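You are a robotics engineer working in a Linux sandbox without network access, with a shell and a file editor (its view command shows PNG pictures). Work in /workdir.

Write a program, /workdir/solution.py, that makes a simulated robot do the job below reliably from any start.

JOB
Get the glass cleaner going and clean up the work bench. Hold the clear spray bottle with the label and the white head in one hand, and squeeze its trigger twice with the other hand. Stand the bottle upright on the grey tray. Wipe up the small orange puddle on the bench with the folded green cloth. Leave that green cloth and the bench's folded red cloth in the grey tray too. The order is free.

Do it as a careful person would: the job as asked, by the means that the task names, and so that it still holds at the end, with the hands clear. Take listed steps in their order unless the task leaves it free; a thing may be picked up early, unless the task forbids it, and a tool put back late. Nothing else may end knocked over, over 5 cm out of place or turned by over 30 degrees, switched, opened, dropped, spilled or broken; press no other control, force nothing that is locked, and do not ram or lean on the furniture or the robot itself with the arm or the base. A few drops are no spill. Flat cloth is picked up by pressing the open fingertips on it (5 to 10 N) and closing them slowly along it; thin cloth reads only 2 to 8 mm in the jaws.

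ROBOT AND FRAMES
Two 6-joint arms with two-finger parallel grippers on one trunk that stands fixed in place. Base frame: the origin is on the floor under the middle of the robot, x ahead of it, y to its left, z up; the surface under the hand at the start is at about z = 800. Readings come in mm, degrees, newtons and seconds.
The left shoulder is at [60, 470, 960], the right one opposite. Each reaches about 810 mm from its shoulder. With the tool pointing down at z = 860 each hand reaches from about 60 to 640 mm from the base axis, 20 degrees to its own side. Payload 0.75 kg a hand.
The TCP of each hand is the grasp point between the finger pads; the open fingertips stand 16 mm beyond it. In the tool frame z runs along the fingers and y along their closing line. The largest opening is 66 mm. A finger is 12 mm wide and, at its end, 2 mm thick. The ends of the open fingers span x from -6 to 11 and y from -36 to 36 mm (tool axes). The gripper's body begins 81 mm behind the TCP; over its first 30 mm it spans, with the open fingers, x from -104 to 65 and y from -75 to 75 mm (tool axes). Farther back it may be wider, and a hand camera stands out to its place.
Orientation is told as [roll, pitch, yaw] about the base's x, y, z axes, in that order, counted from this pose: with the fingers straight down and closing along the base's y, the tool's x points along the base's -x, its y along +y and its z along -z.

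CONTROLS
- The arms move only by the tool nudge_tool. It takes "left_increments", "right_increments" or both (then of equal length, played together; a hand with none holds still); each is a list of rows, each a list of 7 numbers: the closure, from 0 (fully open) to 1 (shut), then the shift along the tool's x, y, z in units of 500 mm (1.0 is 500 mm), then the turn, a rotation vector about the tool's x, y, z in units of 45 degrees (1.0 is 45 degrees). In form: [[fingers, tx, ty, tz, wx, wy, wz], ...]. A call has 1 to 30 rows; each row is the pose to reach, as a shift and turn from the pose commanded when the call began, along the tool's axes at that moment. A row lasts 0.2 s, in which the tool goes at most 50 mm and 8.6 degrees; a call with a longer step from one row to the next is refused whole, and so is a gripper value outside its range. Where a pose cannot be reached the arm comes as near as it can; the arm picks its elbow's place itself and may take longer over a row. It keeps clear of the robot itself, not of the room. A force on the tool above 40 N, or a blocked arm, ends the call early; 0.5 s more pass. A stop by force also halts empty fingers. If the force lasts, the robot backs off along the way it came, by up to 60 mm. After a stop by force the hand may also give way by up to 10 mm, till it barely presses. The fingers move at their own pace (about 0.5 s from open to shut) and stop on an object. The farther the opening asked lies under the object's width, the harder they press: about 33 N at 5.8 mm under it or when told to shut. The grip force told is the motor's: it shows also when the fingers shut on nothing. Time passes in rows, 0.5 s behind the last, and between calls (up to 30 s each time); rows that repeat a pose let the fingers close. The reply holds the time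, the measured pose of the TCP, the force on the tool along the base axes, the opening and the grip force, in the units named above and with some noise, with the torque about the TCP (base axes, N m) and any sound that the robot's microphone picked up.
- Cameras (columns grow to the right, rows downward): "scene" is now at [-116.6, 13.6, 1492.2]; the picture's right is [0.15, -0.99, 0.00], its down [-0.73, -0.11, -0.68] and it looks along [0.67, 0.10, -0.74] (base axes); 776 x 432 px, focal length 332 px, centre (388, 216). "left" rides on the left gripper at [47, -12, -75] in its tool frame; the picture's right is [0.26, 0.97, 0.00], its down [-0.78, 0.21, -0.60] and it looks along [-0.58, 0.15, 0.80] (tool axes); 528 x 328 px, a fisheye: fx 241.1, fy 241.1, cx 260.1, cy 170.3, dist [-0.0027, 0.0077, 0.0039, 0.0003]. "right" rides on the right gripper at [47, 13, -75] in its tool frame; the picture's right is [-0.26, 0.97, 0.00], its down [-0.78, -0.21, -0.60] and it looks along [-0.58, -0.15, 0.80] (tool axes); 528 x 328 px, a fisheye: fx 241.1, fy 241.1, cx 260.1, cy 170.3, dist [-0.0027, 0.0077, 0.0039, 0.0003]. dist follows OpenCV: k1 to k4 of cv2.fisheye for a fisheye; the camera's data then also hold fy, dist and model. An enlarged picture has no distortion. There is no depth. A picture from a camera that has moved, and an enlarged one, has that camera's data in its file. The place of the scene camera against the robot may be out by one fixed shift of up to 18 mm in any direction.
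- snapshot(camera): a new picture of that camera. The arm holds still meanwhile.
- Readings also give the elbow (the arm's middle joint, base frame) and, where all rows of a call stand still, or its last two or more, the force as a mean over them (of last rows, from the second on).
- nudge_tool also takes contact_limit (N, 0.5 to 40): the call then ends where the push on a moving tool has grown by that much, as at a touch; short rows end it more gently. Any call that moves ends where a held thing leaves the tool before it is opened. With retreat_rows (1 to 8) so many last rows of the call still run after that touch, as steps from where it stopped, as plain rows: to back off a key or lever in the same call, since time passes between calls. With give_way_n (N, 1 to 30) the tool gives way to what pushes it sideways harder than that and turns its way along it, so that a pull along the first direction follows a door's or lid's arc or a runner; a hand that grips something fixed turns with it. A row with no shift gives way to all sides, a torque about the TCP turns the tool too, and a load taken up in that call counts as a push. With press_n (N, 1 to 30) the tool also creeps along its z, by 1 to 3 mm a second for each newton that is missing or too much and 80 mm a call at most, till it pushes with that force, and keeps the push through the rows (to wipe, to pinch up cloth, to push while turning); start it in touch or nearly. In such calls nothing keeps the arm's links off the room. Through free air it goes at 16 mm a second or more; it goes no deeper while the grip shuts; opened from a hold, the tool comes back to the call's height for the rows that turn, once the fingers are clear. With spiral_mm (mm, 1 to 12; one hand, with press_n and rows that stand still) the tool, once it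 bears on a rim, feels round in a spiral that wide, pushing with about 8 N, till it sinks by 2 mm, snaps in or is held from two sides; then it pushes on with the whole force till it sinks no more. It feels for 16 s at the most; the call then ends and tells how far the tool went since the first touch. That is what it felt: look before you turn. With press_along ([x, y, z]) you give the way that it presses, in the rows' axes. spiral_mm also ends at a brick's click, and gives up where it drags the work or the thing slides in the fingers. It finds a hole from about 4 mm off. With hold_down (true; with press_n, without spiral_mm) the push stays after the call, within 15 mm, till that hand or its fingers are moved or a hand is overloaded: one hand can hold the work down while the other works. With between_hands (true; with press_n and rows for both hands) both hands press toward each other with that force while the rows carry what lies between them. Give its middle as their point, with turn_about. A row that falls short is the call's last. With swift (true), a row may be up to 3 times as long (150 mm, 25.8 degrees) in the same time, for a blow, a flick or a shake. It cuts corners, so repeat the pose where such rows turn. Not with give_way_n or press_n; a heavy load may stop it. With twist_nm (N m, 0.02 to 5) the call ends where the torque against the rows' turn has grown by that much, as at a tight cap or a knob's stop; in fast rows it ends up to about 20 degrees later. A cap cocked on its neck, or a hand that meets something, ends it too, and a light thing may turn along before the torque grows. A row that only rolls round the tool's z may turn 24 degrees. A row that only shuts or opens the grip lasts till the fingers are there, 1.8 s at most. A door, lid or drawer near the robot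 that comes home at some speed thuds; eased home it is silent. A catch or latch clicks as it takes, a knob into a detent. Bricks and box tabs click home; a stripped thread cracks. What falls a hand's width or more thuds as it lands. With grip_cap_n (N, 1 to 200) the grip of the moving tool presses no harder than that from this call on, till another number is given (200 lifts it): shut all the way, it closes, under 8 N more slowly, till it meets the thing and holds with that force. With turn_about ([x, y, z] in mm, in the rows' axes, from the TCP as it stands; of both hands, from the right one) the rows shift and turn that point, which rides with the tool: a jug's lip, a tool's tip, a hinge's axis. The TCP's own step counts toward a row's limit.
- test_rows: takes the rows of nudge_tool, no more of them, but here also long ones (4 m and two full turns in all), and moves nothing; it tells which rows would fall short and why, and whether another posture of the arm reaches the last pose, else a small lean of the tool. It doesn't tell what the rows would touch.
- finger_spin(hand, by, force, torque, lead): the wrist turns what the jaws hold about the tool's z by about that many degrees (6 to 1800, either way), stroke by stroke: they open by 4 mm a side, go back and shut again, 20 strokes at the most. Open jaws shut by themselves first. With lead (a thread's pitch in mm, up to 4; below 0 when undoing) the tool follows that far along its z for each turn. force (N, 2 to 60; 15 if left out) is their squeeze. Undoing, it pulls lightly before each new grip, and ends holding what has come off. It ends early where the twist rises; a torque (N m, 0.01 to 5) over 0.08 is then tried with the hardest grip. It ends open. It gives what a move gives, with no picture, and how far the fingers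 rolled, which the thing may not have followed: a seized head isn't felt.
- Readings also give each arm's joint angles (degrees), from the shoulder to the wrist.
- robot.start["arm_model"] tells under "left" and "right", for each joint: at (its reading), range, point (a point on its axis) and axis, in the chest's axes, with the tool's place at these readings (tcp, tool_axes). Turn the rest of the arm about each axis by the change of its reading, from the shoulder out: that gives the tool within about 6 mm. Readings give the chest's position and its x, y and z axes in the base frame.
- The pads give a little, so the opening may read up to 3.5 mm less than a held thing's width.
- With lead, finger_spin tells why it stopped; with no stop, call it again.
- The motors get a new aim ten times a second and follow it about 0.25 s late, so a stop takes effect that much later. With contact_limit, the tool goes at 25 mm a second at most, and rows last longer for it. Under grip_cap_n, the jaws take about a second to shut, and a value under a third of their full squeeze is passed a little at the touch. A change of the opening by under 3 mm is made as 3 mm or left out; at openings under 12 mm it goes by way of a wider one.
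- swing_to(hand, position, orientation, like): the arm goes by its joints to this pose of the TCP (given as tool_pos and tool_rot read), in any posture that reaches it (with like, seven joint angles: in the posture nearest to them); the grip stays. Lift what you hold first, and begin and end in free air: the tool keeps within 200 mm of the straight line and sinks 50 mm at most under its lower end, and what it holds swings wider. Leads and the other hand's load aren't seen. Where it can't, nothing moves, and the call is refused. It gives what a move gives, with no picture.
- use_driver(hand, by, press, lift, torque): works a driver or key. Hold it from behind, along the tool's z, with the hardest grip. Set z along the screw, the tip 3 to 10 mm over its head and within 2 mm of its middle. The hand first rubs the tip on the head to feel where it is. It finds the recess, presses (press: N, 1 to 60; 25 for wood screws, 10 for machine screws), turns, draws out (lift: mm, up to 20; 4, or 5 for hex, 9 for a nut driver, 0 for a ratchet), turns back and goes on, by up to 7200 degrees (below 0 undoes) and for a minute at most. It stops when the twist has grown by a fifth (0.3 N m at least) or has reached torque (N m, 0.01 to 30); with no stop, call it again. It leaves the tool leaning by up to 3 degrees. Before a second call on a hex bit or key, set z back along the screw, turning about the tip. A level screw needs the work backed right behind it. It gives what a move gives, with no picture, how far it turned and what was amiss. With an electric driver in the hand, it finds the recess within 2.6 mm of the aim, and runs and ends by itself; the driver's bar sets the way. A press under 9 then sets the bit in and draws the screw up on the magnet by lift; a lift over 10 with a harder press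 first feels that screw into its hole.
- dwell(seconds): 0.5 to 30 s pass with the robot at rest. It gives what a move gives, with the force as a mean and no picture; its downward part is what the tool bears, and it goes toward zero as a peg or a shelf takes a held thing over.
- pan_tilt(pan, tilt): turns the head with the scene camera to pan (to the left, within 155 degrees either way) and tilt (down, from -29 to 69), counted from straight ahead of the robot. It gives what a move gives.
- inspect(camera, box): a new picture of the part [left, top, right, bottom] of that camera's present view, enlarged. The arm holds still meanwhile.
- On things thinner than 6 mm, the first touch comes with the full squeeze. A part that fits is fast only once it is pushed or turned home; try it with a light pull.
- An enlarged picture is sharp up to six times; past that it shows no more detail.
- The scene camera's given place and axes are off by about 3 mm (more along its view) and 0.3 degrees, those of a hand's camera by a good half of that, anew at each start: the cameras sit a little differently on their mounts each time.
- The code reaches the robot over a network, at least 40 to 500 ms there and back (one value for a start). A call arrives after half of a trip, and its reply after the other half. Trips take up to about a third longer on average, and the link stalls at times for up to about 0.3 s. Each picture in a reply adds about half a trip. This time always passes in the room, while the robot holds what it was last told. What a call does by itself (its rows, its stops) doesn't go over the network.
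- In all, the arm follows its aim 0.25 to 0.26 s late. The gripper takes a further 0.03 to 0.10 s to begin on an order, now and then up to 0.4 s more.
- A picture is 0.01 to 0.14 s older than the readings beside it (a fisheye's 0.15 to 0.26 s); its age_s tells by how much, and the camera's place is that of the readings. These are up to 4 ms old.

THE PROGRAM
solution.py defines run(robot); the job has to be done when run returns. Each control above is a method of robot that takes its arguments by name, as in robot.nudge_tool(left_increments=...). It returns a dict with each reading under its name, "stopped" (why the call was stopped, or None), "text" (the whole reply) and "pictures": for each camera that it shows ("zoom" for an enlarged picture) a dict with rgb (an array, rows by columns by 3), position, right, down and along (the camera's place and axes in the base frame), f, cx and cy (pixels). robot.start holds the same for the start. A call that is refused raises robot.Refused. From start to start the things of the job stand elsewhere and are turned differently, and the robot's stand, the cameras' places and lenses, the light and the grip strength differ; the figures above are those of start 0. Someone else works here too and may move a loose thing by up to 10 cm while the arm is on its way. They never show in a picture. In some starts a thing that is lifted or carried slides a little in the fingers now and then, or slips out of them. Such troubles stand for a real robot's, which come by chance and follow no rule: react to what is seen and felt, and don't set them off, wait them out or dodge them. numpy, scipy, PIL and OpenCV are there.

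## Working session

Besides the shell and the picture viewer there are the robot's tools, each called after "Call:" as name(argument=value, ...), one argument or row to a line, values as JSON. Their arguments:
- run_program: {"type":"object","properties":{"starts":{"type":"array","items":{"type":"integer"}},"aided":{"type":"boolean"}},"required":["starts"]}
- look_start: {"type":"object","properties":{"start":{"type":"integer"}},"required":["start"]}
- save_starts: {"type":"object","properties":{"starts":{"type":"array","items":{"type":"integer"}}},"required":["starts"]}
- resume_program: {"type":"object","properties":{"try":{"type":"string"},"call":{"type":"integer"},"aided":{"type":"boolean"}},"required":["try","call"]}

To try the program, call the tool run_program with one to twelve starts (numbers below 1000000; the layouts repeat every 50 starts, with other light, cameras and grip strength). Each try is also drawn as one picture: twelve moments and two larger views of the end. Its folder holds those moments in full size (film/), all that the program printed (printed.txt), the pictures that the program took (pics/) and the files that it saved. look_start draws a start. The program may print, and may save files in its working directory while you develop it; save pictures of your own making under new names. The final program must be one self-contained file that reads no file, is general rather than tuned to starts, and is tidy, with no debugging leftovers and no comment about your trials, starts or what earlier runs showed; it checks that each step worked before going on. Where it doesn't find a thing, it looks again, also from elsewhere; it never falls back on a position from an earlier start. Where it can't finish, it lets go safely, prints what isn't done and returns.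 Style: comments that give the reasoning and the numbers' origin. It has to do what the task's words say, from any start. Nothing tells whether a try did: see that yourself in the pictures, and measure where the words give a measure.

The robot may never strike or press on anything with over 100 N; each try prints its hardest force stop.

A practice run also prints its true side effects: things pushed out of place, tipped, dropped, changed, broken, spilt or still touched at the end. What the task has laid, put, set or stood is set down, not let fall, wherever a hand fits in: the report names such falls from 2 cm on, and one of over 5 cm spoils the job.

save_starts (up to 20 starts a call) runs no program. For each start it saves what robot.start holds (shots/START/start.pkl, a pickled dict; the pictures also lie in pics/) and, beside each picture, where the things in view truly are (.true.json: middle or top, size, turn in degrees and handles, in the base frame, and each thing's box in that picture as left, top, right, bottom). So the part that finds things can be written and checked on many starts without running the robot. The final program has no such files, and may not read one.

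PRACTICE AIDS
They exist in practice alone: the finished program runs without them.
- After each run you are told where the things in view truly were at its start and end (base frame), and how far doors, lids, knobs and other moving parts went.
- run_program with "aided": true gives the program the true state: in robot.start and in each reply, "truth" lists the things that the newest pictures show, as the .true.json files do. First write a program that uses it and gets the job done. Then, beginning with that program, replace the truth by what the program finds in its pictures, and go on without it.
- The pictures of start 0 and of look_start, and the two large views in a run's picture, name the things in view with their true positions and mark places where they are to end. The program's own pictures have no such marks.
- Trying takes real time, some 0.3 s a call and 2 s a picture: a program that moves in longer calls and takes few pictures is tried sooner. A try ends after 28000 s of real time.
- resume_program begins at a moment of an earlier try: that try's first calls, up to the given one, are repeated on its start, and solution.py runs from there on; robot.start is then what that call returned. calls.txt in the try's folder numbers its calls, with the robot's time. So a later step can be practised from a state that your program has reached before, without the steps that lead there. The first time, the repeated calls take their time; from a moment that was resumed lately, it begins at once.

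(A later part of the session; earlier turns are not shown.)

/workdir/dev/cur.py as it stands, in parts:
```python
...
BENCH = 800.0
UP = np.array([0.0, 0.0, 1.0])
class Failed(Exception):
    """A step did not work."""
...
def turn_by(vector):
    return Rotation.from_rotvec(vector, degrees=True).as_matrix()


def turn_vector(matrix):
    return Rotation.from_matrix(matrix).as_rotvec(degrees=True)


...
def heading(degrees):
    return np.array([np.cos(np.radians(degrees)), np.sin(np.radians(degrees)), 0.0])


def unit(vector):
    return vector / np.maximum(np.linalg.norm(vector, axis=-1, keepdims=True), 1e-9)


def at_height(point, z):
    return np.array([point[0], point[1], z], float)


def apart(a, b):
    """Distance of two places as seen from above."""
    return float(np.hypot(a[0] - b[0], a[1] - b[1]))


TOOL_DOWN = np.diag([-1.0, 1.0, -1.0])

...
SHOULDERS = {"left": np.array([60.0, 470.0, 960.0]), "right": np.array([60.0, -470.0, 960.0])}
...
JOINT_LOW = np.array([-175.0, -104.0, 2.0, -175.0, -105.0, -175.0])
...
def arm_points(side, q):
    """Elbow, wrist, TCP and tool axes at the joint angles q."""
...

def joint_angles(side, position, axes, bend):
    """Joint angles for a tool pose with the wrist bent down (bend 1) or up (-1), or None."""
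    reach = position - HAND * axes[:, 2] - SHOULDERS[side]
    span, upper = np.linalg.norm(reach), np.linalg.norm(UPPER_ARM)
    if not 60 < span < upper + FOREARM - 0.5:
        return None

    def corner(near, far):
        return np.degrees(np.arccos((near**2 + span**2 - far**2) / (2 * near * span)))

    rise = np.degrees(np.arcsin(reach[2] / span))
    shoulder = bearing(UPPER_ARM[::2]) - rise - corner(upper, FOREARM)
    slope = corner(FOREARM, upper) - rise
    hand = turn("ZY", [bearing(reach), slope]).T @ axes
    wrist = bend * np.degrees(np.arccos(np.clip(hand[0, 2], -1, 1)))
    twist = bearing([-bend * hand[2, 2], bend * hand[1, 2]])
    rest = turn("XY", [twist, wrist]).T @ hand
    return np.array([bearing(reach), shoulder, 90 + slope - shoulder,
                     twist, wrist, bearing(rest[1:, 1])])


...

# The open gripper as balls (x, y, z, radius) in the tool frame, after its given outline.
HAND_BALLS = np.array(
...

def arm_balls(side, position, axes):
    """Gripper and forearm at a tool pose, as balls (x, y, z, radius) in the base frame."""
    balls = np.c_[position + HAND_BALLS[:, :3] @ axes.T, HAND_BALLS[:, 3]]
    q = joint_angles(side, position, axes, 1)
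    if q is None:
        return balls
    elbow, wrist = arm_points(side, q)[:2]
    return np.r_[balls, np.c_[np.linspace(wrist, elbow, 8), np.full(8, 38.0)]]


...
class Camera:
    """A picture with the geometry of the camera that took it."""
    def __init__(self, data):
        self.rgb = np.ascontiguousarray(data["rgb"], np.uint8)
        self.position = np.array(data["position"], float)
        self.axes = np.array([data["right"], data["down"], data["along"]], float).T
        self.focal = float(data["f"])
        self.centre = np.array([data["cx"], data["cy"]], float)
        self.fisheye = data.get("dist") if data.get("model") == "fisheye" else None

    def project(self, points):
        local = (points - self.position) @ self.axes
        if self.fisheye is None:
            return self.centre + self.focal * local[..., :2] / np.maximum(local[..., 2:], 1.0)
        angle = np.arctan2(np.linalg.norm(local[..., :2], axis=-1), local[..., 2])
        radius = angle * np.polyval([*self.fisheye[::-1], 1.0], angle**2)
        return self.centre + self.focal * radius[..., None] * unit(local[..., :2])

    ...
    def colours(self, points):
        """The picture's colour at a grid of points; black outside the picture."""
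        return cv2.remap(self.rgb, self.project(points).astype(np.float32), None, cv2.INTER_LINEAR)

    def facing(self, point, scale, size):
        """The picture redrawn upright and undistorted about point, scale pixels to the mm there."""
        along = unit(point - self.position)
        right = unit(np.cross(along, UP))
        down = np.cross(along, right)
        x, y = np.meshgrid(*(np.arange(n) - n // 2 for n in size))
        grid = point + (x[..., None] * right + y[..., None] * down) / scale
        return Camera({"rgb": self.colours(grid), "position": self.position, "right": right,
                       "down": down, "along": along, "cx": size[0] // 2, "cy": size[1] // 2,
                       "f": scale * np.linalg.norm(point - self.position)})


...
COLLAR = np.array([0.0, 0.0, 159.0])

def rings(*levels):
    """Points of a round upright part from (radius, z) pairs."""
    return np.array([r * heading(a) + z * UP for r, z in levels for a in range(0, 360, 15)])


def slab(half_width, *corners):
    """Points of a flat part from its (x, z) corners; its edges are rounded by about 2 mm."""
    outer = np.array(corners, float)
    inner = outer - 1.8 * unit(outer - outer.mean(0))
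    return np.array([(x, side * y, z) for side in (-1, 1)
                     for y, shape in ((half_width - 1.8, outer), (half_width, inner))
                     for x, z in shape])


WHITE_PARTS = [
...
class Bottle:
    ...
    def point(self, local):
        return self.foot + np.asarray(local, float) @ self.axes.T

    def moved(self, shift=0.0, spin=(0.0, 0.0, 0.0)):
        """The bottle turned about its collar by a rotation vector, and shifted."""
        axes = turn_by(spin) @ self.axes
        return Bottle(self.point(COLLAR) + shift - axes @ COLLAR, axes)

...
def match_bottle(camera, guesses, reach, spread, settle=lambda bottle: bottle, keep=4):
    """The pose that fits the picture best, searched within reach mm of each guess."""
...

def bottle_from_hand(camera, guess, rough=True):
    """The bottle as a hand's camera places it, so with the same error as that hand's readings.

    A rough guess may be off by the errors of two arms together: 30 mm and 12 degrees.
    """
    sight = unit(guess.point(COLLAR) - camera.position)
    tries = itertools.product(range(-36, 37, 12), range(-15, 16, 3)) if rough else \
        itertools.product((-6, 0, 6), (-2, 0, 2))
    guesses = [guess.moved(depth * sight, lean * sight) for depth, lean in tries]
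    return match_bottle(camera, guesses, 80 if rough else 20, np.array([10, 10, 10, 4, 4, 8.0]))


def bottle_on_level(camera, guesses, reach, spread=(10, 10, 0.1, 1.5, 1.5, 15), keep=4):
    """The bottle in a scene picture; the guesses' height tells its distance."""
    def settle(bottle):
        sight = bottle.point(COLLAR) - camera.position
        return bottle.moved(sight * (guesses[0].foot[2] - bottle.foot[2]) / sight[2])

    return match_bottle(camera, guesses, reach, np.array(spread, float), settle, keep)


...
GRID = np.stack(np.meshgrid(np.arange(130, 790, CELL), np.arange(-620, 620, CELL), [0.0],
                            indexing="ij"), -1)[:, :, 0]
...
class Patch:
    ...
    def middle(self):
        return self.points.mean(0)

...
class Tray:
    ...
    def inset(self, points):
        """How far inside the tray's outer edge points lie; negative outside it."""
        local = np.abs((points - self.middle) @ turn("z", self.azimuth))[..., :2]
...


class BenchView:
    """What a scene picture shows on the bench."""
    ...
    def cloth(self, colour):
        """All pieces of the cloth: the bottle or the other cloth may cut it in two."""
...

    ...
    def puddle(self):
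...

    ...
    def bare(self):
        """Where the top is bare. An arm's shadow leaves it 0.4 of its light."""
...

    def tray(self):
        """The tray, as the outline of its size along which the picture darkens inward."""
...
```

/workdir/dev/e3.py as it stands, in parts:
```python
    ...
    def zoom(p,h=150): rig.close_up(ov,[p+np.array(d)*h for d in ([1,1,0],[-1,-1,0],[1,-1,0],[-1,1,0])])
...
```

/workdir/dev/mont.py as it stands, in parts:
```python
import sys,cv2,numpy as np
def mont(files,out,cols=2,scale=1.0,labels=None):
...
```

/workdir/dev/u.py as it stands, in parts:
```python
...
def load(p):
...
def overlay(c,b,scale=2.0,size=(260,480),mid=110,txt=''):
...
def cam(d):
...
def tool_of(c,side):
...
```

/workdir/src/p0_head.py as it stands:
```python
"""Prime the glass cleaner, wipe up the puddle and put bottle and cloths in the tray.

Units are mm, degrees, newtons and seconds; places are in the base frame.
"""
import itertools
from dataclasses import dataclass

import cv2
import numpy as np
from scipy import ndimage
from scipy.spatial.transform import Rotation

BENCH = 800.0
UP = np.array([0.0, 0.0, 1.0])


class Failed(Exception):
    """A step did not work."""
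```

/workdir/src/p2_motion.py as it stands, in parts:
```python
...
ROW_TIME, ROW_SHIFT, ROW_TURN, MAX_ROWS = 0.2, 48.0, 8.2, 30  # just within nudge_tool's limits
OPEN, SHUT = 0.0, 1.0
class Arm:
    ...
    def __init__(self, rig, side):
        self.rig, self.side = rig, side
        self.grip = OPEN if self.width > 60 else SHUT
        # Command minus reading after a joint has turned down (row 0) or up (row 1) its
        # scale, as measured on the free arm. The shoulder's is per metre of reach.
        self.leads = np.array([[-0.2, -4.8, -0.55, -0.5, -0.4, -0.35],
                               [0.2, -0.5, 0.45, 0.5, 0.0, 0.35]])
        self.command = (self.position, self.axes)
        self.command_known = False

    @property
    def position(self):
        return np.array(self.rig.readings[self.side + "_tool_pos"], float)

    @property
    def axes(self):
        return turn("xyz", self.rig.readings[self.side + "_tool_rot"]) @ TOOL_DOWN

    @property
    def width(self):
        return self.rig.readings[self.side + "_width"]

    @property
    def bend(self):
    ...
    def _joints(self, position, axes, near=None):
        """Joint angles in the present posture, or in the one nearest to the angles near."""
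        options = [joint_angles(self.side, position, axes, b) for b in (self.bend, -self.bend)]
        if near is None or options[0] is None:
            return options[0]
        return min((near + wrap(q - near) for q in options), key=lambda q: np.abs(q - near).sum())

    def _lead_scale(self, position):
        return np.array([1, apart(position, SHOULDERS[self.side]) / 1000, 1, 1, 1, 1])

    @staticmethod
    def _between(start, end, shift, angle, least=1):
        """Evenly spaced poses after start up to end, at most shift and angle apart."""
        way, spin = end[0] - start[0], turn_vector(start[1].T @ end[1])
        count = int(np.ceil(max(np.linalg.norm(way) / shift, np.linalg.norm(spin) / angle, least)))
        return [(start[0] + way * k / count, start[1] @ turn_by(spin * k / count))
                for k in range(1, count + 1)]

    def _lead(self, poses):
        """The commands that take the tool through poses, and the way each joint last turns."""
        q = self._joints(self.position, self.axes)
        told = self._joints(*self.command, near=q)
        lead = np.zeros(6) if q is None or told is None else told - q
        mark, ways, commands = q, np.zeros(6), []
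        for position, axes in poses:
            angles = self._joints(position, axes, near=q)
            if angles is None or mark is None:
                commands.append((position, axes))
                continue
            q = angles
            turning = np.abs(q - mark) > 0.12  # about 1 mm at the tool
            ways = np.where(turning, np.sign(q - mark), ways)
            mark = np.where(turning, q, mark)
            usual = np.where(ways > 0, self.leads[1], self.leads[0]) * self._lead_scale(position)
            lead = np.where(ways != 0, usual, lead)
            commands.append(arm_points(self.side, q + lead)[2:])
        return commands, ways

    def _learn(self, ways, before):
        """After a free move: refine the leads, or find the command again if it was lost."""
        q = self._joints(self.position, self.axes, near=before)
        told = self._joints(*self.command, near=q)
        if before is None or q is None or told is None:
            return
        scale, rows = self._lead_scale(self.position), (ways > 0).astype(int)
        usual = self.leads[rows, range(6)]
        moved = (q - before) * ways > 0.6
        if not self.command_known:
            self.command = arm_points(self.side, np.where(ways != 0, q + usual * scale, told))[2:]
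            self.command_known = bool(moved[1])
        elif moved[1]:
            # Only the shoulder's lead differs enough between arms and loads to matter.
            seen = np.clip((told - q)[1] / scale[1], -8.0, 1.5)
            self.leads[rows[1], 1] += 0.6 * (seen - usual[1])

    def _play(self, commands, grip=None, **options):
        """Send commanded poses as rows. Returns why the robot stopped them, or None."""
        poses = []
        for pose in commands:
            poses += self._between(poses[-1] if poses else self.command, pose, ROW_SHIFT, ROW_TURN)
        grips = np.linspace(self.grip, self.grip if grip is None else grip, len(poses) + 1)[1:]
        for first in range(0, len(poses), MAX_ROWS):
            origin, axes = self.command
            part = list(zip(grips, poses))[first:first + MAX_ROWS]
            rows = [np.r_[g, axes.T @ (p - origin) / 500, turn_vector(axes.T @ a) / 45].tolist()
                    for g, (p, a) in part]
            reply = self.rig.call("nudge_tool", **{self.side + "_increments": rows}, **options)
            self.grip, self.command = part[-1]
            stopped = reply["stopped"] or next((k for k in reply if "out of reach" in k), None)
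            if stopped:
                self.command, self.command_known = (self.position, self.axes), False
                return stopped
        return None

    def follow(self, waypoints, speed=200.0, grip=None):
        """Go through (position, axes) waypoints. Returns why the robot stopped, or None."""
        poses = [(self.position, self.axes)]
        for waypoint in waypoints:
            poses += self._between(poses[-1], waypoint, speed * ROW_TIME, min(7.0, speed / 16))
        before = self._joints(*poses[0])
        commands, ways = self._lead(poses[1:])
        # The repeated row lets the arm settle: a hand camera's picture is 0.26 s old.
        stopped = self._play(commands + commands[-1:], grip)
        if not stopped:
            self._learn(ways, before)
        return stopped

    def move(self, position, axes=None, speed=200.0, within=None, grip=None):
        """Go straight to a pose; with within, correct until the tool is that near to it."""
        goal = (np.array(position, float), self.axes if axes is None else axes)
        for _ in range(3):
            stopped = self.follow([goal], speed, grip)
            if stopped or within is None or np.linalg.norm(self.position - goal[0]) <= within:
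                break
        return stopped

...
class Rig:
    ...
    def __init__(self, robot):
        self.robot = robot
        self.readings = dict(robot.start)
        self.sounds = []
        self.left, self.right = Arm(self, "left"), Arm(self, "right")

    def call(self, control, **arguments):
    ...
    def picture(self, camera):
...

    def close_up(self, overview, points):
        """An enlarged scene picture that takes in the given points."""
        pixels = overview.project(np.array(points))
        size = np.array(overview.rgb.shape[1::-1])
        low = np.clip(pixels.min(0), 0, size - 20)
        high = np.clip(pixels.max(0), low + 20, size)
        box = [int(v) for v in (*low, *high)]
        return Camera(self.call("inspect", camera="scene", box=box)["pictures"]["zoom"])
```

View /workdir/tmp/a.png

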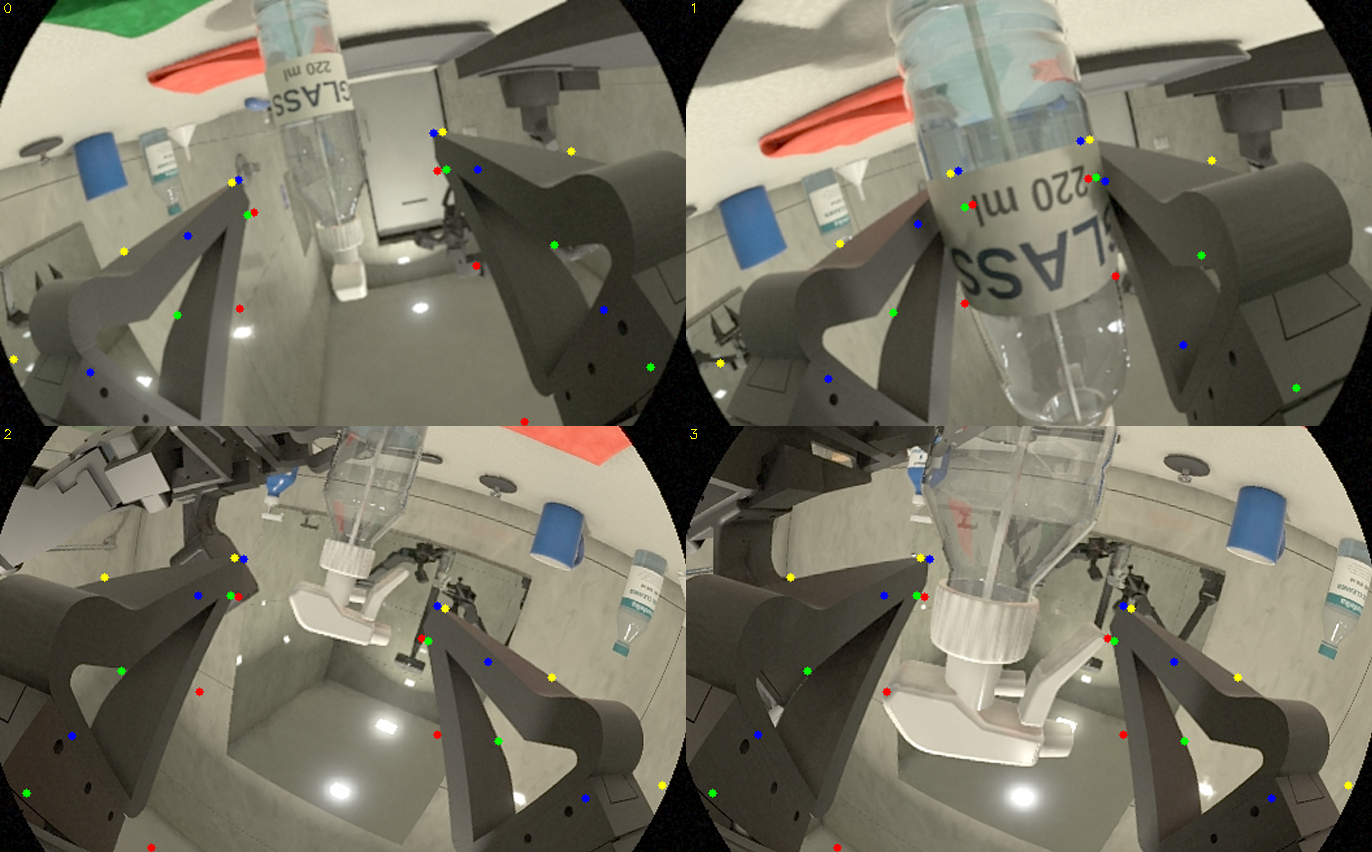

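```bash
cd /workdir && python3 - <<'E'
import re
p='src/p1_geom.py';s=open(p).read()
s=s.replace('''

def arm_balls(''','''
# A finger's corners in the tool frame, y counted outward from its pad.
FINGER = np.array([(x, y, z) for xs, ys, z in (((-4, 8), (0, 4), 16), ((-14, 14), (5, 26), -22),
                                               ((-20, 27), (8, 55), -50), ((-20, 20), (12, 55), -75))
                   for x in xs for y in ys], float)


def arm_balls(''')
open(p,'w').write(s)
p='src/p2_motion.py';s=open(p).read()
s=s.replace('''        return stopped


class Rig:''','''        return stopped

    def look(self):
        """This hand's picture, with its own fingers blacked out."""
        camera = self.rig.picture(self.side)
        for side in (-1, 1):
            finger = (FINGER + [0, self.width / 2, 0]) * [1, side, 1]
            camera.black_out(self.position + finger @ self.axes.T)
        return camera


class Rig:''')
open(p,'w').write(s)
p='src/p3_camera.py';s=open(p).read()
s=s.replace('self.rgb = np.ascontiguousarray(data["rgb"], np.uint8)','self.rgb = np.array(data["rgb"], np.uint8, order="C")')
s=s.replace('''    def facing(''','''    def black_out(self, points):
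        """Hide all within the hull of points; black counts as not seen."""
        hull = cv2.convexHull(np.round(self.project(points)).astype(np.int32))
        cv2.fillConvexPoly(self.rgb, hull, (0, 0, 0))

    def facing(''')
open(p,'w').write(s)
p='src/p4_bottle.py';s=open(p).read()
a=s.index('def bottle_from_hand');b=s.index('def bottle_on_level')
s=s[:a]+'''def bottle_from_hand(camera, guess, rough=False):
    """The bottle as a hand's camera places it, so with the same error as that hand's readings.

    A rough guess may be off by the errors of two arms together. The bottle looks different
    that far from the guess, so a second search starts from what the first one found.
    """
    wide = [(range(-36, 37, 12), range(-15, 16, 3), 100), (range(-24, 25, 8), range(-9, 10, 3), 25)]
    for depths, leans, reach in wide if rough else [((-8, 0, 8), (-3, 0, 3), 20)]:
        sight = unit(guess.point(COLLAR) - camera.position)
        guesses = [guess.moved(depth * sight, lean * sight) for depth in depths for lean in leans]
        guess = match_bottle(camera, guesses, reach, np.array([10, 10, 10, 4, 4, 8.0]))
    return guess


'''+s[b:]
open(p,'w').write(s)
E
cat src/p[0-5]*.py > dev/cur.py
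cat >> dev/u.py <<'E'
def blank(c,side,w=66):
    import cur
    p,A=tool_of(c,side);c.rgb=c.rgb.copy()
    for s in(-1,1): c.black_out(p+((cur.FINGER+[0,w/2,0])*[1,s,1])@A.T)
    return c
E
cat > dev/t2.py <<'E'
import sys,time,glob,pickle; sys.path.insert(0,'dev')
from cur import *
from u import *
from mont import mont
np.set_printoptions(suppress=True,precision=0)
ims=[];rng=np.random.default_rng(0)
for s in (1,3,5,19):
  for t,c,g,b in pickle.load(open(f'runs/007_start{s}/fits.pkl','rb')):
    if t not in('right110','left100'): continue
    side='left' if 'left' in t else 'right';c=blank(cam(c),side);g=Bottle(**g);t0=time.time()
    b=bottle_from_hand(c,g,True);o=f'{s} {t} {b.foot} {b.nozzle:.0f} {b.tilt:.0f} {b.match:.2f} {time.time()-t0:.1f}s |';ims.append(overlay(c,b,1.5,(200,380)))
    for k in range(5):
        f=bottle_from_hand(c,b.moved(c.axes@(rng.uniform(-1,1,3)*[60,40,25]),rng.uniform(-10,10,3)),True)
        o+=f' {np.linalg.norm(f.point((0,0,100))-b.point((0,0,100))):.0f}/{f.match:.2f}'
    print(o)
mont(ims,'tmp/a.png',7,1)
E
python3 dev/t2.py
```

```text
1 right110 [529. -64. 800.] 85 1 0.67 1.7s | 12/0.46 0/0.65 18/0.49 15/0.53 4/0.59
3 right110 [499. 111. 801.] 93 5 0.66 1.7s | 5/0.67 5/0.67 2/0.62 5/0.68 2/0.66
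3 left100 [485. 122. 804.] 68 10 0.79 1.9s | 3/0.77 2/0.77 1/0.77 2/0.78 3/0.77
5 right110 [479. -54. 789.] 93 2 0.63 1.7s | 1/0.64 1/0.65 1/0.64 36/0.35 0/0.62
5 left100 [460. -39. 819.] 73 4 0.81 1.7s | 0/0.81 1/0.81 1/0.82 1/0.81 1/0.81
19 right110 [480.  51. 791.] 93 2 0.69 1.6s | 3/0.66 7/0.68 7/0.69 0/0.69 6/0.68
19 left100 [479.  70. 831.] 72 2 0.83 1.7s | 0/0.81 3/0.81 3/0.80 0/0.82 0/0.83
```

View /workdir/tmp/a.png

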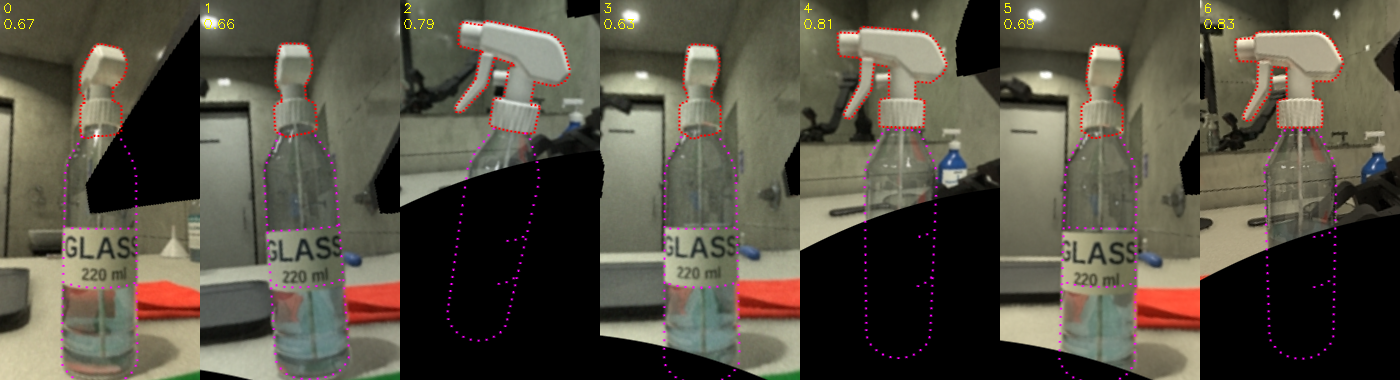

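```bash
cd /workdir && for s in 0 1 2 4; do echo == $s $(cat runs/006_start$s/printed.txt | cut -c1-20); grep -E "pinch|cloth" runs/006_start$s/dev.txt | tail -12 | cut -c1-210 | sed -n '1,2p;4p;6p;8p;12p'; done; F=""; for s in 0 1 2 4; do F="$F $(ls runs/006_start$s/pics/*zoom.png | tail -9 | sed -n '2,4p;8p')"; done; python3 dev/mont.py tmp/a.png 4 0.45 $F
```

```text
== 0 var 0 real 353.34145
   cloth {'centre': [328.0, -123.0, 810.0], 'corners': [[388.0, -214.0, 805.0], [383.0, -24.0, 812.0], [251.0, -42.0, 810.0], [269.0, -215.0, 824.0]], 'top_z': 832.0, 'lies_open': 0.28}
pinch left [ 328. -123.  810.] -30.0 60
   cloth {'centre': [412.0, 317.0, 886.0], 'corners': [[458.0, 364.0, 899.0], [405.0, 395.0, 898.0], [385.0, 256.0, 829.0], [428.0, 250.0, 888.0]], 'top_z': 955.0, 'lies_open': 0.12}
   cloth {'centre': [415.0, 308.0, 828.0], 'corners': [[480.0, 348.0, 817.0], [402.0, 389.0, 829.0], [368.0, 242.0, 816.0], [437.0, 238.0, 815.0]], 'top_z': 872.0, 'lies_open': 0.17}
pinch left [569. 119. 806.] -35 75
   cloth {'centre': [324.0, 303.0, 824.0], 'corners': [[389.0, 295.0, 848.0], [319.0, 386.0, 813.0], [278.0, 336.0, 820.0], [306.0, 221.0, 812.0]], 'top_z': 850.0, 'lies_open': 0.2}
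== 1 var 0 real 378.05763
   cloth {'centre': [314.0, -76.0, 811.0], 'corners': [[374.0, -167.0, 805.0], [368.0, 23.0, 802.0], [238.0, 2.0, 809.0], [256.0, -168.0, 821.0]], 'top_z': 831.0, 'lies_open': 0.28}
pinch left [314. -76. 811.] -10 70
   cloth {'centre': [384.0, 189.0, 895.0], 'corners': [[446.0, 179.0, 861.0], [407.0, 272.0, 897.0], [335.0, 247.0, 873.0], [352.0, 130.0, 858.0]], 'top_z': 955.0, 'lies_open': 0.12}
   cloth {'centre': [375.0, 187.0, 824.0], 'corners': [[454.0, 184.0, 826.0], [390.0, 276.0, 827.0], [304.0, 239.0, 828.0], [312.0, 122.0, 816.0]], 'top_z': 874.0, 'lies_open': 0.19}
pinch left [569.  69. 806.] -35 65
   cloth {'centre': [302.0, 192.0, 831.0], 'corners': [[331.0, 141.0, 829.0], [336.0, 263.0, 841.0], [243.0, 234.0, 823.0], [273.0, 119.0, 810.0]], 'top_z': 860.0, 'lies_open': 0.19}
== 2 var 1 real 398.21205
   cloth {'centre': [325.0, -18.0, 810.0], 'corners': [[391.0, -105.0, 805.0], [373.0, 84.0, 812.0], [244.0, 57.0, 810.0], [273.0, -115.0, 823.0]], 'top_z': 831.0, 'lies_open': 0.28}
pinch left [325. -18. 810.] -90 90
   cloth {'centre': [406.0, 294.0, 906.0], 'corners': [[446.0, 216.0, 877.0], [445.0, 389.0, 894.0], [360.0, 372.0, 904.0], [348.0, 215.0, 900.0]], 'top_z': 943.0, 'lies_open': 0.16}
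   cloth {'centre': [391.0, 292.0, 825.0], 'corners': [[446.0, 209.0, 807.0], [434.0, 391.0, 828.0], [340.0, 380.0, 824.0], [331.0, 203.0, 824.0]], 'top_z': 852.0, 'lies_open': 0.21}
pinch left [569. 219. 806.] -35 85
   cloth {'centre': [404.0, 290.0, 822.0], 'corners': [[464.0, 207.0, 807.0], [442.0, 393.0, 827.0], [349.0, 379.0, 833.0], [348.0, 195.0, 824.0]], 'top_z': 851.0, 'lies_open': 0.23}
== 4 var 1 real 409.45376
   cloth {'centre': [314.0, -86.0, 810.0], 'corners': [[374.0, -178.0, 805.0], [372.0, 12.0, 812.0], [241.0, -2.0, 810.0], [255.0, -180.0, 823.0]], 'top_z': 831.0, 'lies_open': 0.28}
pinch left [314. -86. 810.] -90 75
   cloth {'centre': [379.0, 200.0, 905.0], 'corners': [[421.0, 122.0, 864.0], [422.0, 288.0, 902.0], [332.0, 276.0, 900.0], [316.0, 137.0, 875.0]], 'top_z': 952.0, 'lies_open': 0.16}
   cloth {'centre': [363.0, 189.0, 820.0], 'corners': [[429.0, 103.0, 815.0], [397.0, 287.0, 814.0], [280.0, 254.0, 813.0], [316.0, 95.0, 821.0]], 'top_z': 848.0, 'lies_open': 0.24}
pinch left [569.  69. 806.] -35 65
   cloth {'centre': [300.0, 206.0, 827.0], 'corners': [[316.0, 146.0, 818.0], [340.0, 277.0, 850.0], [255.0, 256.0, 823.0], [257.0, 135.0, 813.0]], 'top_z': 865.0, 'lies_open': 0.18}
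```

View /workdir/tmp/a.png

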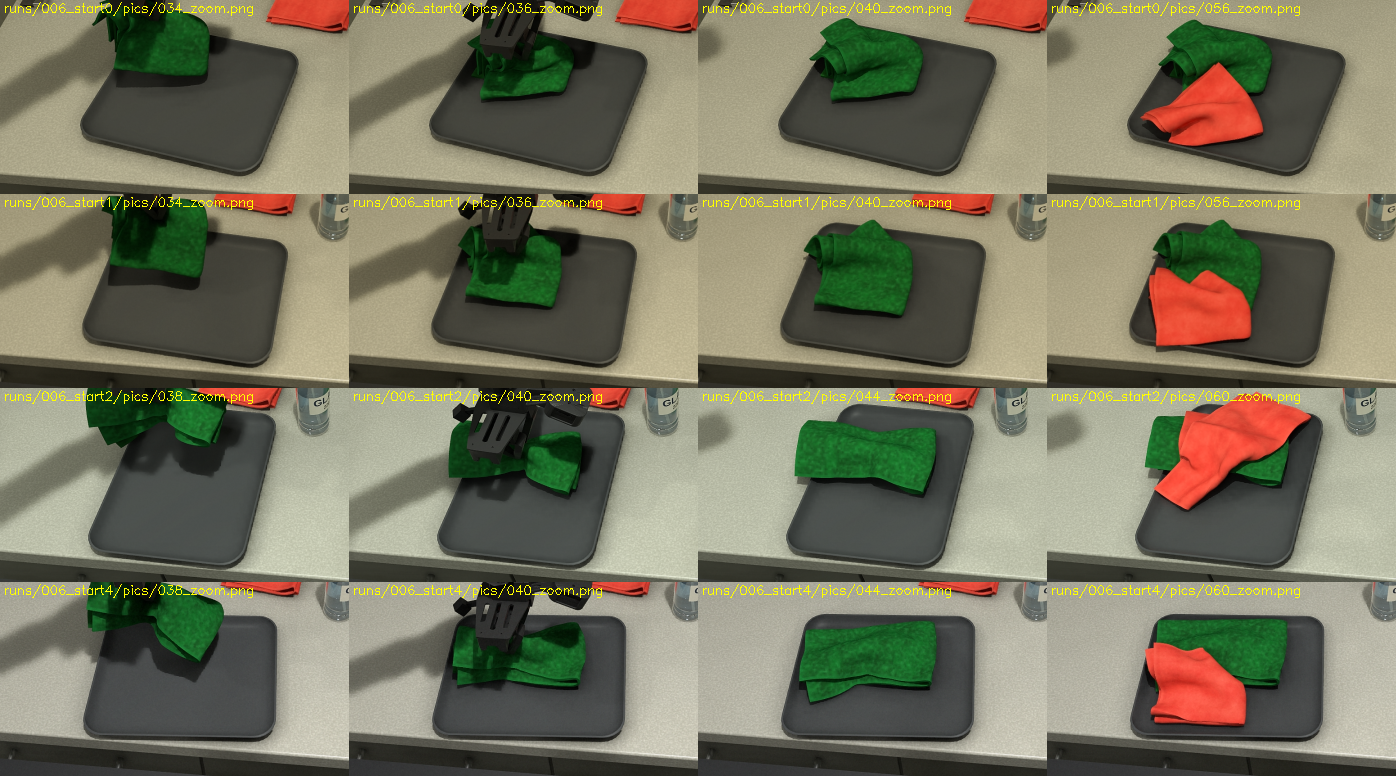

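```bash
cd /workdir && grep -vE "inspect|snapsho" runs/006_start4/dev.txt | sed -n '6,40p' | sed -E "s/'corners.*top_z'//" | cut -c1-150; python3 - <<'E'
import pickle,numpy as np
L=pickle.load(open('runs/006_start4/log.pkl','rb'))
for n,name,k,d in L:
    if 'press_n' in k and 'right_increments' in k: print(n,np.round(np.array(k['right_increments'][-1][1:4])*500))
print([ (a,b) for a,b in L[20][3].items() if a!='truth' and not a.startswith(('left','right','chest'))])
E
```

```text
   cloth {'centre': [504.0, -203.0, 809.0], : 829.0, 'lies_open': 0.29}
pinch right [ 504. -203.  809.] 0 90
  #10 nudge_t  t13.4 r2 R11 [503.2, -200.6, 848.7] [0, 0, 0] F[4, 2, 6] w65.9  
  wanted [ 504. -203.  843.]
  #12 nudge_t  t15.3 r3 R6p [503.4, -200.0, 830.0] [0, 0, 0] F[5, 3, 6] w65.9  
  #13 nudge_t  t17.8 r23 R4p [505.4, -198.9, 824.7] [1, -1, 0] F[-1, -2, 11] w12.9  
   cloth {'centre': [504.0, -194.0, 811.0], : 841.0, 'lies_open': 0.23}
  #15 nudge_t  t21.1 r40 R13p [343.8, -288.6, 824.8] [2, -1, -1] F[10, 11, 14] w12.3  
   cloth {'centre': [343.0, -283.0, 811.0], : 841.0, 'lies_open': 0.23}
  #17 nudge_t  t25.3 r45 R17p [344.9, -286.6, 824.2] [2, -2, -1] F[9, 13, 19] w12.3  
   cloth {'centre': [344.0, -281.0, 811.0], : 841.0, 'lies_open': 0.23}
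  #19 nudge_t  t29.4 r47 R17p [344.7, -286.8, 824.2] [2, -2, -1] F[9, 12, 19] w12.3  
   cloth {'centre': [344.0, -281.0, 811.0], : 841.0, 'lies_open': 0.23}
  #21 nudge_t  t31.5 r23 R7p [319.2, -86.5, 825.3] [1, -1, -1] F[-7, -15, 8] w12.3  
  #22 nudge_t  t32.7 r11 R1 [316.6, -82.4, 825.3] [1, -1, 0] F[-6, -10, 7] w65.0  
  #23 nudge_t  t35.9 r9 R13 [294.4, -396.8, 1074.8] [1, 0, 0] F[2, 1, -9] w65.5  
   cloth {'centre': [314.0, -86.0, 810.0], : 831.0, 'lies_open': 0.28}
   cloth {'centre': [314.0, -86.0, 810.0], : 831.0, 'lies_open': 0.28}
pinch left [314. -86. 810.] -90 75
  #25 nudge_t  t40.9 r4 L21 [311.2, -80.0, 839.4] [0, -15, -90] F[2, -4, 4] w65.9  
  wanted [314.  -81.9 843. ]
  #27 nudge_t  t42.8 r12 L6p [311.5, -81.9, 826.7] [0, -15, -90] F[4, -7, 10] w65.9  
  #28 nudge_t  t45.2 r24 L4p [311.7, -84.1, 826.2] [0, -16, -90] F[5, -8, 12] w15.2  
   cloth {'centre': [315.0, -89.0, 813.0], : 839.0, 'lies_open': 0.21}
  #30 nudge_t  t48.4 r29 L12 [382.0, 197.5, 933.4] [0, 0, -90] F[12, -10, -2] w14.6  
   cloth {'centre': [379.0, 200.0, 905.0], : 952.0, 'lies_open': 0.16}
  #32 nudge_t  t50.3 r14 L6 [359.5, 189.3, 846.6] [0, 0, -89] F[12, -10, -4] w14.6  
   cloth {'centre': [362.0, 189.0, 826.0], : 866.0, 'lies_open': 0.19}
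  #34 nudge_t  t51.5 r5 L1 [358.4, 189.5, 846.2] [0, -1, -89] F[12, -10, -4] w65.9  
  #35 nudge_t  t54.4 r3 L11 [278.8, 469.9, 1082.3] [0, 0, -45] F[2, 0, -8] w65.9  
   cloth {'centre': [363.0, 189.0, 820.0], : 848.0, 'lies_open': 0.24}
   cloth {'centre': [569.0, 69.0, 806.0], : 827.0, 'lies_open': 0.27}
pinch left [569.  69. 806.] -35 65
  #38 nudge_t  t58.5 r3 L16 [562.8, 71.5, 845.0] [0, -25, -35] F[3, -2, 5] w65.9  
  wanted [563.5  72.9 843. ]
12 [0. 0. 0.]
13 [0. 0. 0.]
15 [ 162. -100.   -1.]
17 [0. 0. 0.]
19 [0. 0. 0.]
21 [ 25. 217.  -1.]
[('stopped', None), ('time_s', 31.5), ('head pan, tilt', [5.0, 50.0]), ('real', 23.35557794570923)]
```

```bash
cd /workdir && python3 - <<'E'
p='src/p2_motion.py';s=open(p).read()
a=s.index('    def _play(');b=s.index('    def look(')
s=s[:a]+'''    def _play(self, commands, grip=None, **options):
        """Send commanded poses as rows; the grip changes evenly over them."""
        poses = []
        for pose in commands:
            poses += between(poses[-1] if poses else self.command, pose, ROW_SHIFT, ROW_TURN)
        grips = np.linspace(self.grip, self.grip if grip is None else grip, len(poses) + 1)[1:]
        for first in range(0, len(poses), MAX_ROWS):
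            origin, axes = self.command
            part = list(zip(grips, poses))[first:first + MAX_ROWS]
            rows = [np.r_[g, axes.T @ (p - origin) / 500, turn_vector(axes.T @ a) / 45].tolist()
                    for g, (p, a) in part]
            reply = self.rig.call("nudge_tool", **{self.side + "_increments": rows}, **options)
            self.grip, self.command = part[-1]
            stopped = reply["stopped"] or next((k for k in reply if "out of reach" in k), None)
            if stopped:
                self.command, self.command_known = self.pose, False
                raise Failed(stopped)

    def follow(self, waypoints, speed=200.0, grip=None):
        """Go through (position, axes) waypoints."""
        poses = [self.pose]
        for waypoint in waypoints:
            poses += between(poses[-1], waypoint, speed * ROW_TIME, min(7.0, speed / 16))
        before = self._joints(*self.pose)
        commands, ways = self._lead(poses[1:])
        # The repeated row lets the arm settle: a hand camera's picture is 0.26 s old.
        self._play(commands + commands[-1:], grip)
        self._learn(ways, before)

    def move(self, position, axes=None, speed=200.0, within=np.inf, grip=None):
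        """Go straight to a pose, and correct up to twice until the tool is within so many mm."""
        axes = self.axes if axes is None else axes
        for _ in range(3):
            self.follow([(position, axes)], speed, grip)
            if np.linalg.norm(self.position - position) <= within:
                break

    def _swing(self, start, end, splits=2):
        """Go from joint angles to joint angles, which may change the way the wrist is bent."""
        position, axes = tool_pose(self.side, end)
        # The robot counts a fixed third joint, and the left arm's rolls the other way round.
        mirror = 1 if self.side == "right" else -1
        like = np.insert(end * [mirror, 1, 1, mirror, 1, mirror], 2, 0.0)
        angles = Rotation.from_matrix(axes @ TOOL_DOWN).as_euler("xyz", degrees=True)
        try:
            reply = self.rig.call("swing_to", hand=self.side, position=position.tolist(),
                                  orientation=angles.tolist(), like=like.tolist())
        except Failed:
            if not splits:
                raise
            # A swing that strays too far from the straight line is refused; halves stray less.
            self._swing(start, (start + end) / 2, splits - 1)
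            self._swing((start + end) / 2, end, splits - 1)
            return
        self.command_known = not reply["stopped"]
        self.command = (position, axes) if self.command_known else self.pose
        if reply["stopped"]:
            raise Failed(reply["stopped"])

    def travel(self, position, axes, bend):
        """Go to a pose like a crane: up above everything, across, and down."""
        start, end = self._joints(*self.pose), joint_angles(self.side, position, axes, bend)
        if start is None:  # a stretched arm has to bend before it can be raised
            self.move(self.position + 30 * unit(SHOULDERS[self.side] - self.position) + 10 * UP)
            start = self._joints(*self.pose)
        if start is None or end is None:
            raise Failed(f"the {self.side} arm cannot get to {np.round(position)}")
        up, down = way_up(self.side, start), way_up(self.side, end)[::-1]
        if len(up) > 1:
            self.follow([tool_pose(self.side, q) for q in up[1:]])
        self._swing(up[-1], down[0])
        self.follow([tool_pose(self.side, q) for q in down])

    def park(self):
        """Out of the scene camera's view of the bench, and out of the other arm's way."""
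        place = at_height(SHOULDERS[self.side] * [4, 1.08, 1], SAFE_HEIGHT + 5)
        if np.linalg.norm(self.position - place) > 30:
            self.travel(place, TOOL_DOWN, 1)

    def set_grip(self, grip, rows=1):
        self._play([self.command] * rows, grip)

    def press(self, force, places=(), rows=1, speed=150.0, grip=None):
        """Bear down with force, for so many rows and then while sliding through places."""
        origin, axes = self.command
        poses = [self.command] * rows
        for place in places:
            poses += between(poses[-1], (at_height(place, origin[2]), axes), speed * ROW_TIME)
        self._play(poses, grip, press_n=force, press_along=(-axes.T @ UP).tolist())
        # The command has crept down by an untold amount; the arm gives about 1 mm to a newton.
        self.command = (at_height(poses[-1][0], self.position[2] - force), axes)
        self.command_known = False

    def withdraw(self):
        """Let go slowly, back out until the fingers are clear of a bottle, and park."""
        if self.grip != OPEN:
            self.set_grip(OPEN, rows=4)
        if self.position[2] < SAFE_HEIGHT - 30:
            self.move(self.position - 90 * self.axes[:, 2], speed=80)
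        self.park()

'''+s[b:]
a=s.index('    @staticmethod\n    def _between');b=s.index('    def _lead(')
s=s[:a]+s[b:]
s=s.replace('''    @property
    def width(self):''','''    @property
    def pose(self):
        return self.position, self.axes

    @property
    def width(self):''')
s=s.replace('self.command = (self.position, self.axes)\n','self.command = self.pose\n').replace('self._joints(self.position, self.axes','self._joints(*self.pose')
s=s.replace('arm_points(self.side, q + lead)[2:]','tool_pose(self.side, q + lead)').replace('arm_points(self.side, np.where(ways != 0, q + usual * scale, told))[2:]','tool_pose(self.side, np.where(ways != 0, q + usual * scale, told))')
a=s.index('    def close_up(')
s=s[:a]+'''    def face(self, pan, tilt):
        self.call("pan_tilt", pan=pan, tilt=tilt)
        self.overview = self.picture("scene")

    def close_up(self, middle, radius, height=0.0):
        """An enlarged scene picture of an upright cylinder that stands on middle."""
        pixels = self.overview.project(middle + rings((radius, 0), (radius, height)))
        size = np.array(self.overview.rgb.shape[1::-1])
        low = np.clip(pixels.min(0), 0, size - 20)
        high = np.clip(pixels.max(0), low + 20, size)
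        box = [int(v) for v in (*low, *high)]
        return Camera(self.call("inspect", camera="scene", box=box)["pictures"]["zoom"])

'''
s=s.replace('''        self.sounds = []
''','''        self.sounds = []
        self.overview = None
''')
open(p,'w').write(s)

p='src/p1_geom.py';s=open(p).read()
s=s.replace('''TOOL_DOWN = ''','''def rings(*levels):
    """Points of a round upright shape from (radius, z) pairs."""
    return np.array([r * heading(a) + z * UP for r, z in levels for a in range(0, 360, 15)])


def between(start, end, shift, angle=15.0):
    """Evenly spaced poses after start up to end, at most shift and angle apart."""
    way, spin = end[0] - start[0], turn_vector(start[1].T @ end[1])
    count = int(np.ceil(max(np.linalg.norm(way) / shift, np.linalg.norm(spin) / angle, 1)))
    return [(start[0] + way * k / count, start[1] @ turn_by(spin * k / count))
            for k in range(1, count + 1)]


TOOL_DOWN = ''',1)
s=s.replace('''def joint_angles(''','''def tool_pose(side, q):
    return arm_points(side, q)[2:]


def joint_angles(''',1)
s=s.replace('''# The open gripper as balls''','''def way_up(side, q):
    """Joint angles from q on, with only the shoulder turning, until the hand is above everything."""
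    way = [q]
    while tool_pose(side, way[-1])[0][2] < SAFE_HEIGHT and way[-1][1] > JOINT_LOW[1] + 8:
        way.append(way[-1] - [0, 3, 0, 0, 0, 0])
    return way


# The open gripper as balls''',1)
open(p,'w').write(s)
p='src/p4_bottle.py';s=open(p).read()
a=s.index('def rings(');b=s.index('def slab(');s=s[:a]+s[b:];open(p,'w').write(s)
p='src/p0_head.py';s=open(p).read()
s=s.replace('UP = ','SAFE_HEIGHT = BENCH + 275  # the bottle (205), the fingertips (16) and a swing\'s sinking (50)\nUP = ');open(p,'w').write(s)
E
cat src/p[0-5]*.py > dev/cur.py
cat > dev/t3.py <<'E'
import sys,time,glob,pickle; sys.path.insert(0,'dev')
from cur import *
from u import *
from mont import mont
np.set_printoptions(suppress=True,precision=0)
def show(v):
    im=v.camera.colours(GRID+BENCH*UP)[:,:,::-1].copy()
    def cont(m,col):
        cv2.drawContours(im,cv2.findContours(m.astype(np.uint8),cv2.RETR_LIST,cv2.CHAIN_APPROX_NONE)[0],-1,col,1)
    cont(v.bare(),(255,255,0))
    for p,col in ((v.cloth('green'),(0,255,0)),(v.cloth('red'),(255,0,255)),(v.puddle(),(0,0,255))):
        if p: cont(p.mask,col);print(p.middle[:2],p.area,round(p.long_side),end=' | ')
    t=v.tray()
    if t: cont(t.inset(GRID)>0,(0,255,255))
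    print()
    return im[::-1,::-1].copy()
if __name__=='__main__':
    mont([show(BenchView(Camera(load(f)))) for f in sys.argv[1:]],'tmp/a.png',2,1,[f[-30:] for f in sys.argv[1:]])
E
python3 dev/t3.py $(for s in 1 3 5 19; do ls runs/007_start$s/pics/*zoom.png | head -1; done); python3 -c "
import cv2,glob
for f in glob.glob('/workdir/runs/007_start1/pics/*zoom.png'): print(cv2.imread(f).shape)"
```

```text
[ 481. -198.] 24440.0 94 | [544.  67.] 15356.0 173 | [ 335. -150.] 2464.0 45 | 
[493. -54.] 24776.0 92 | [558. 211.] 15556.0 173 | [346.  -5.] 2472.0 45 | 
[ 493. -203.] 25184.0 94 | [557.  62.] 15340.0 173 | [ 347. -154.] 2424.0 45 | 
[ 488. -100.] 24164.0 94 | [552. 164.] 15276.0 173 | [343. -51.] 2456.0 48 | 
(432, 776, 3)
(432, 776, 3)
```

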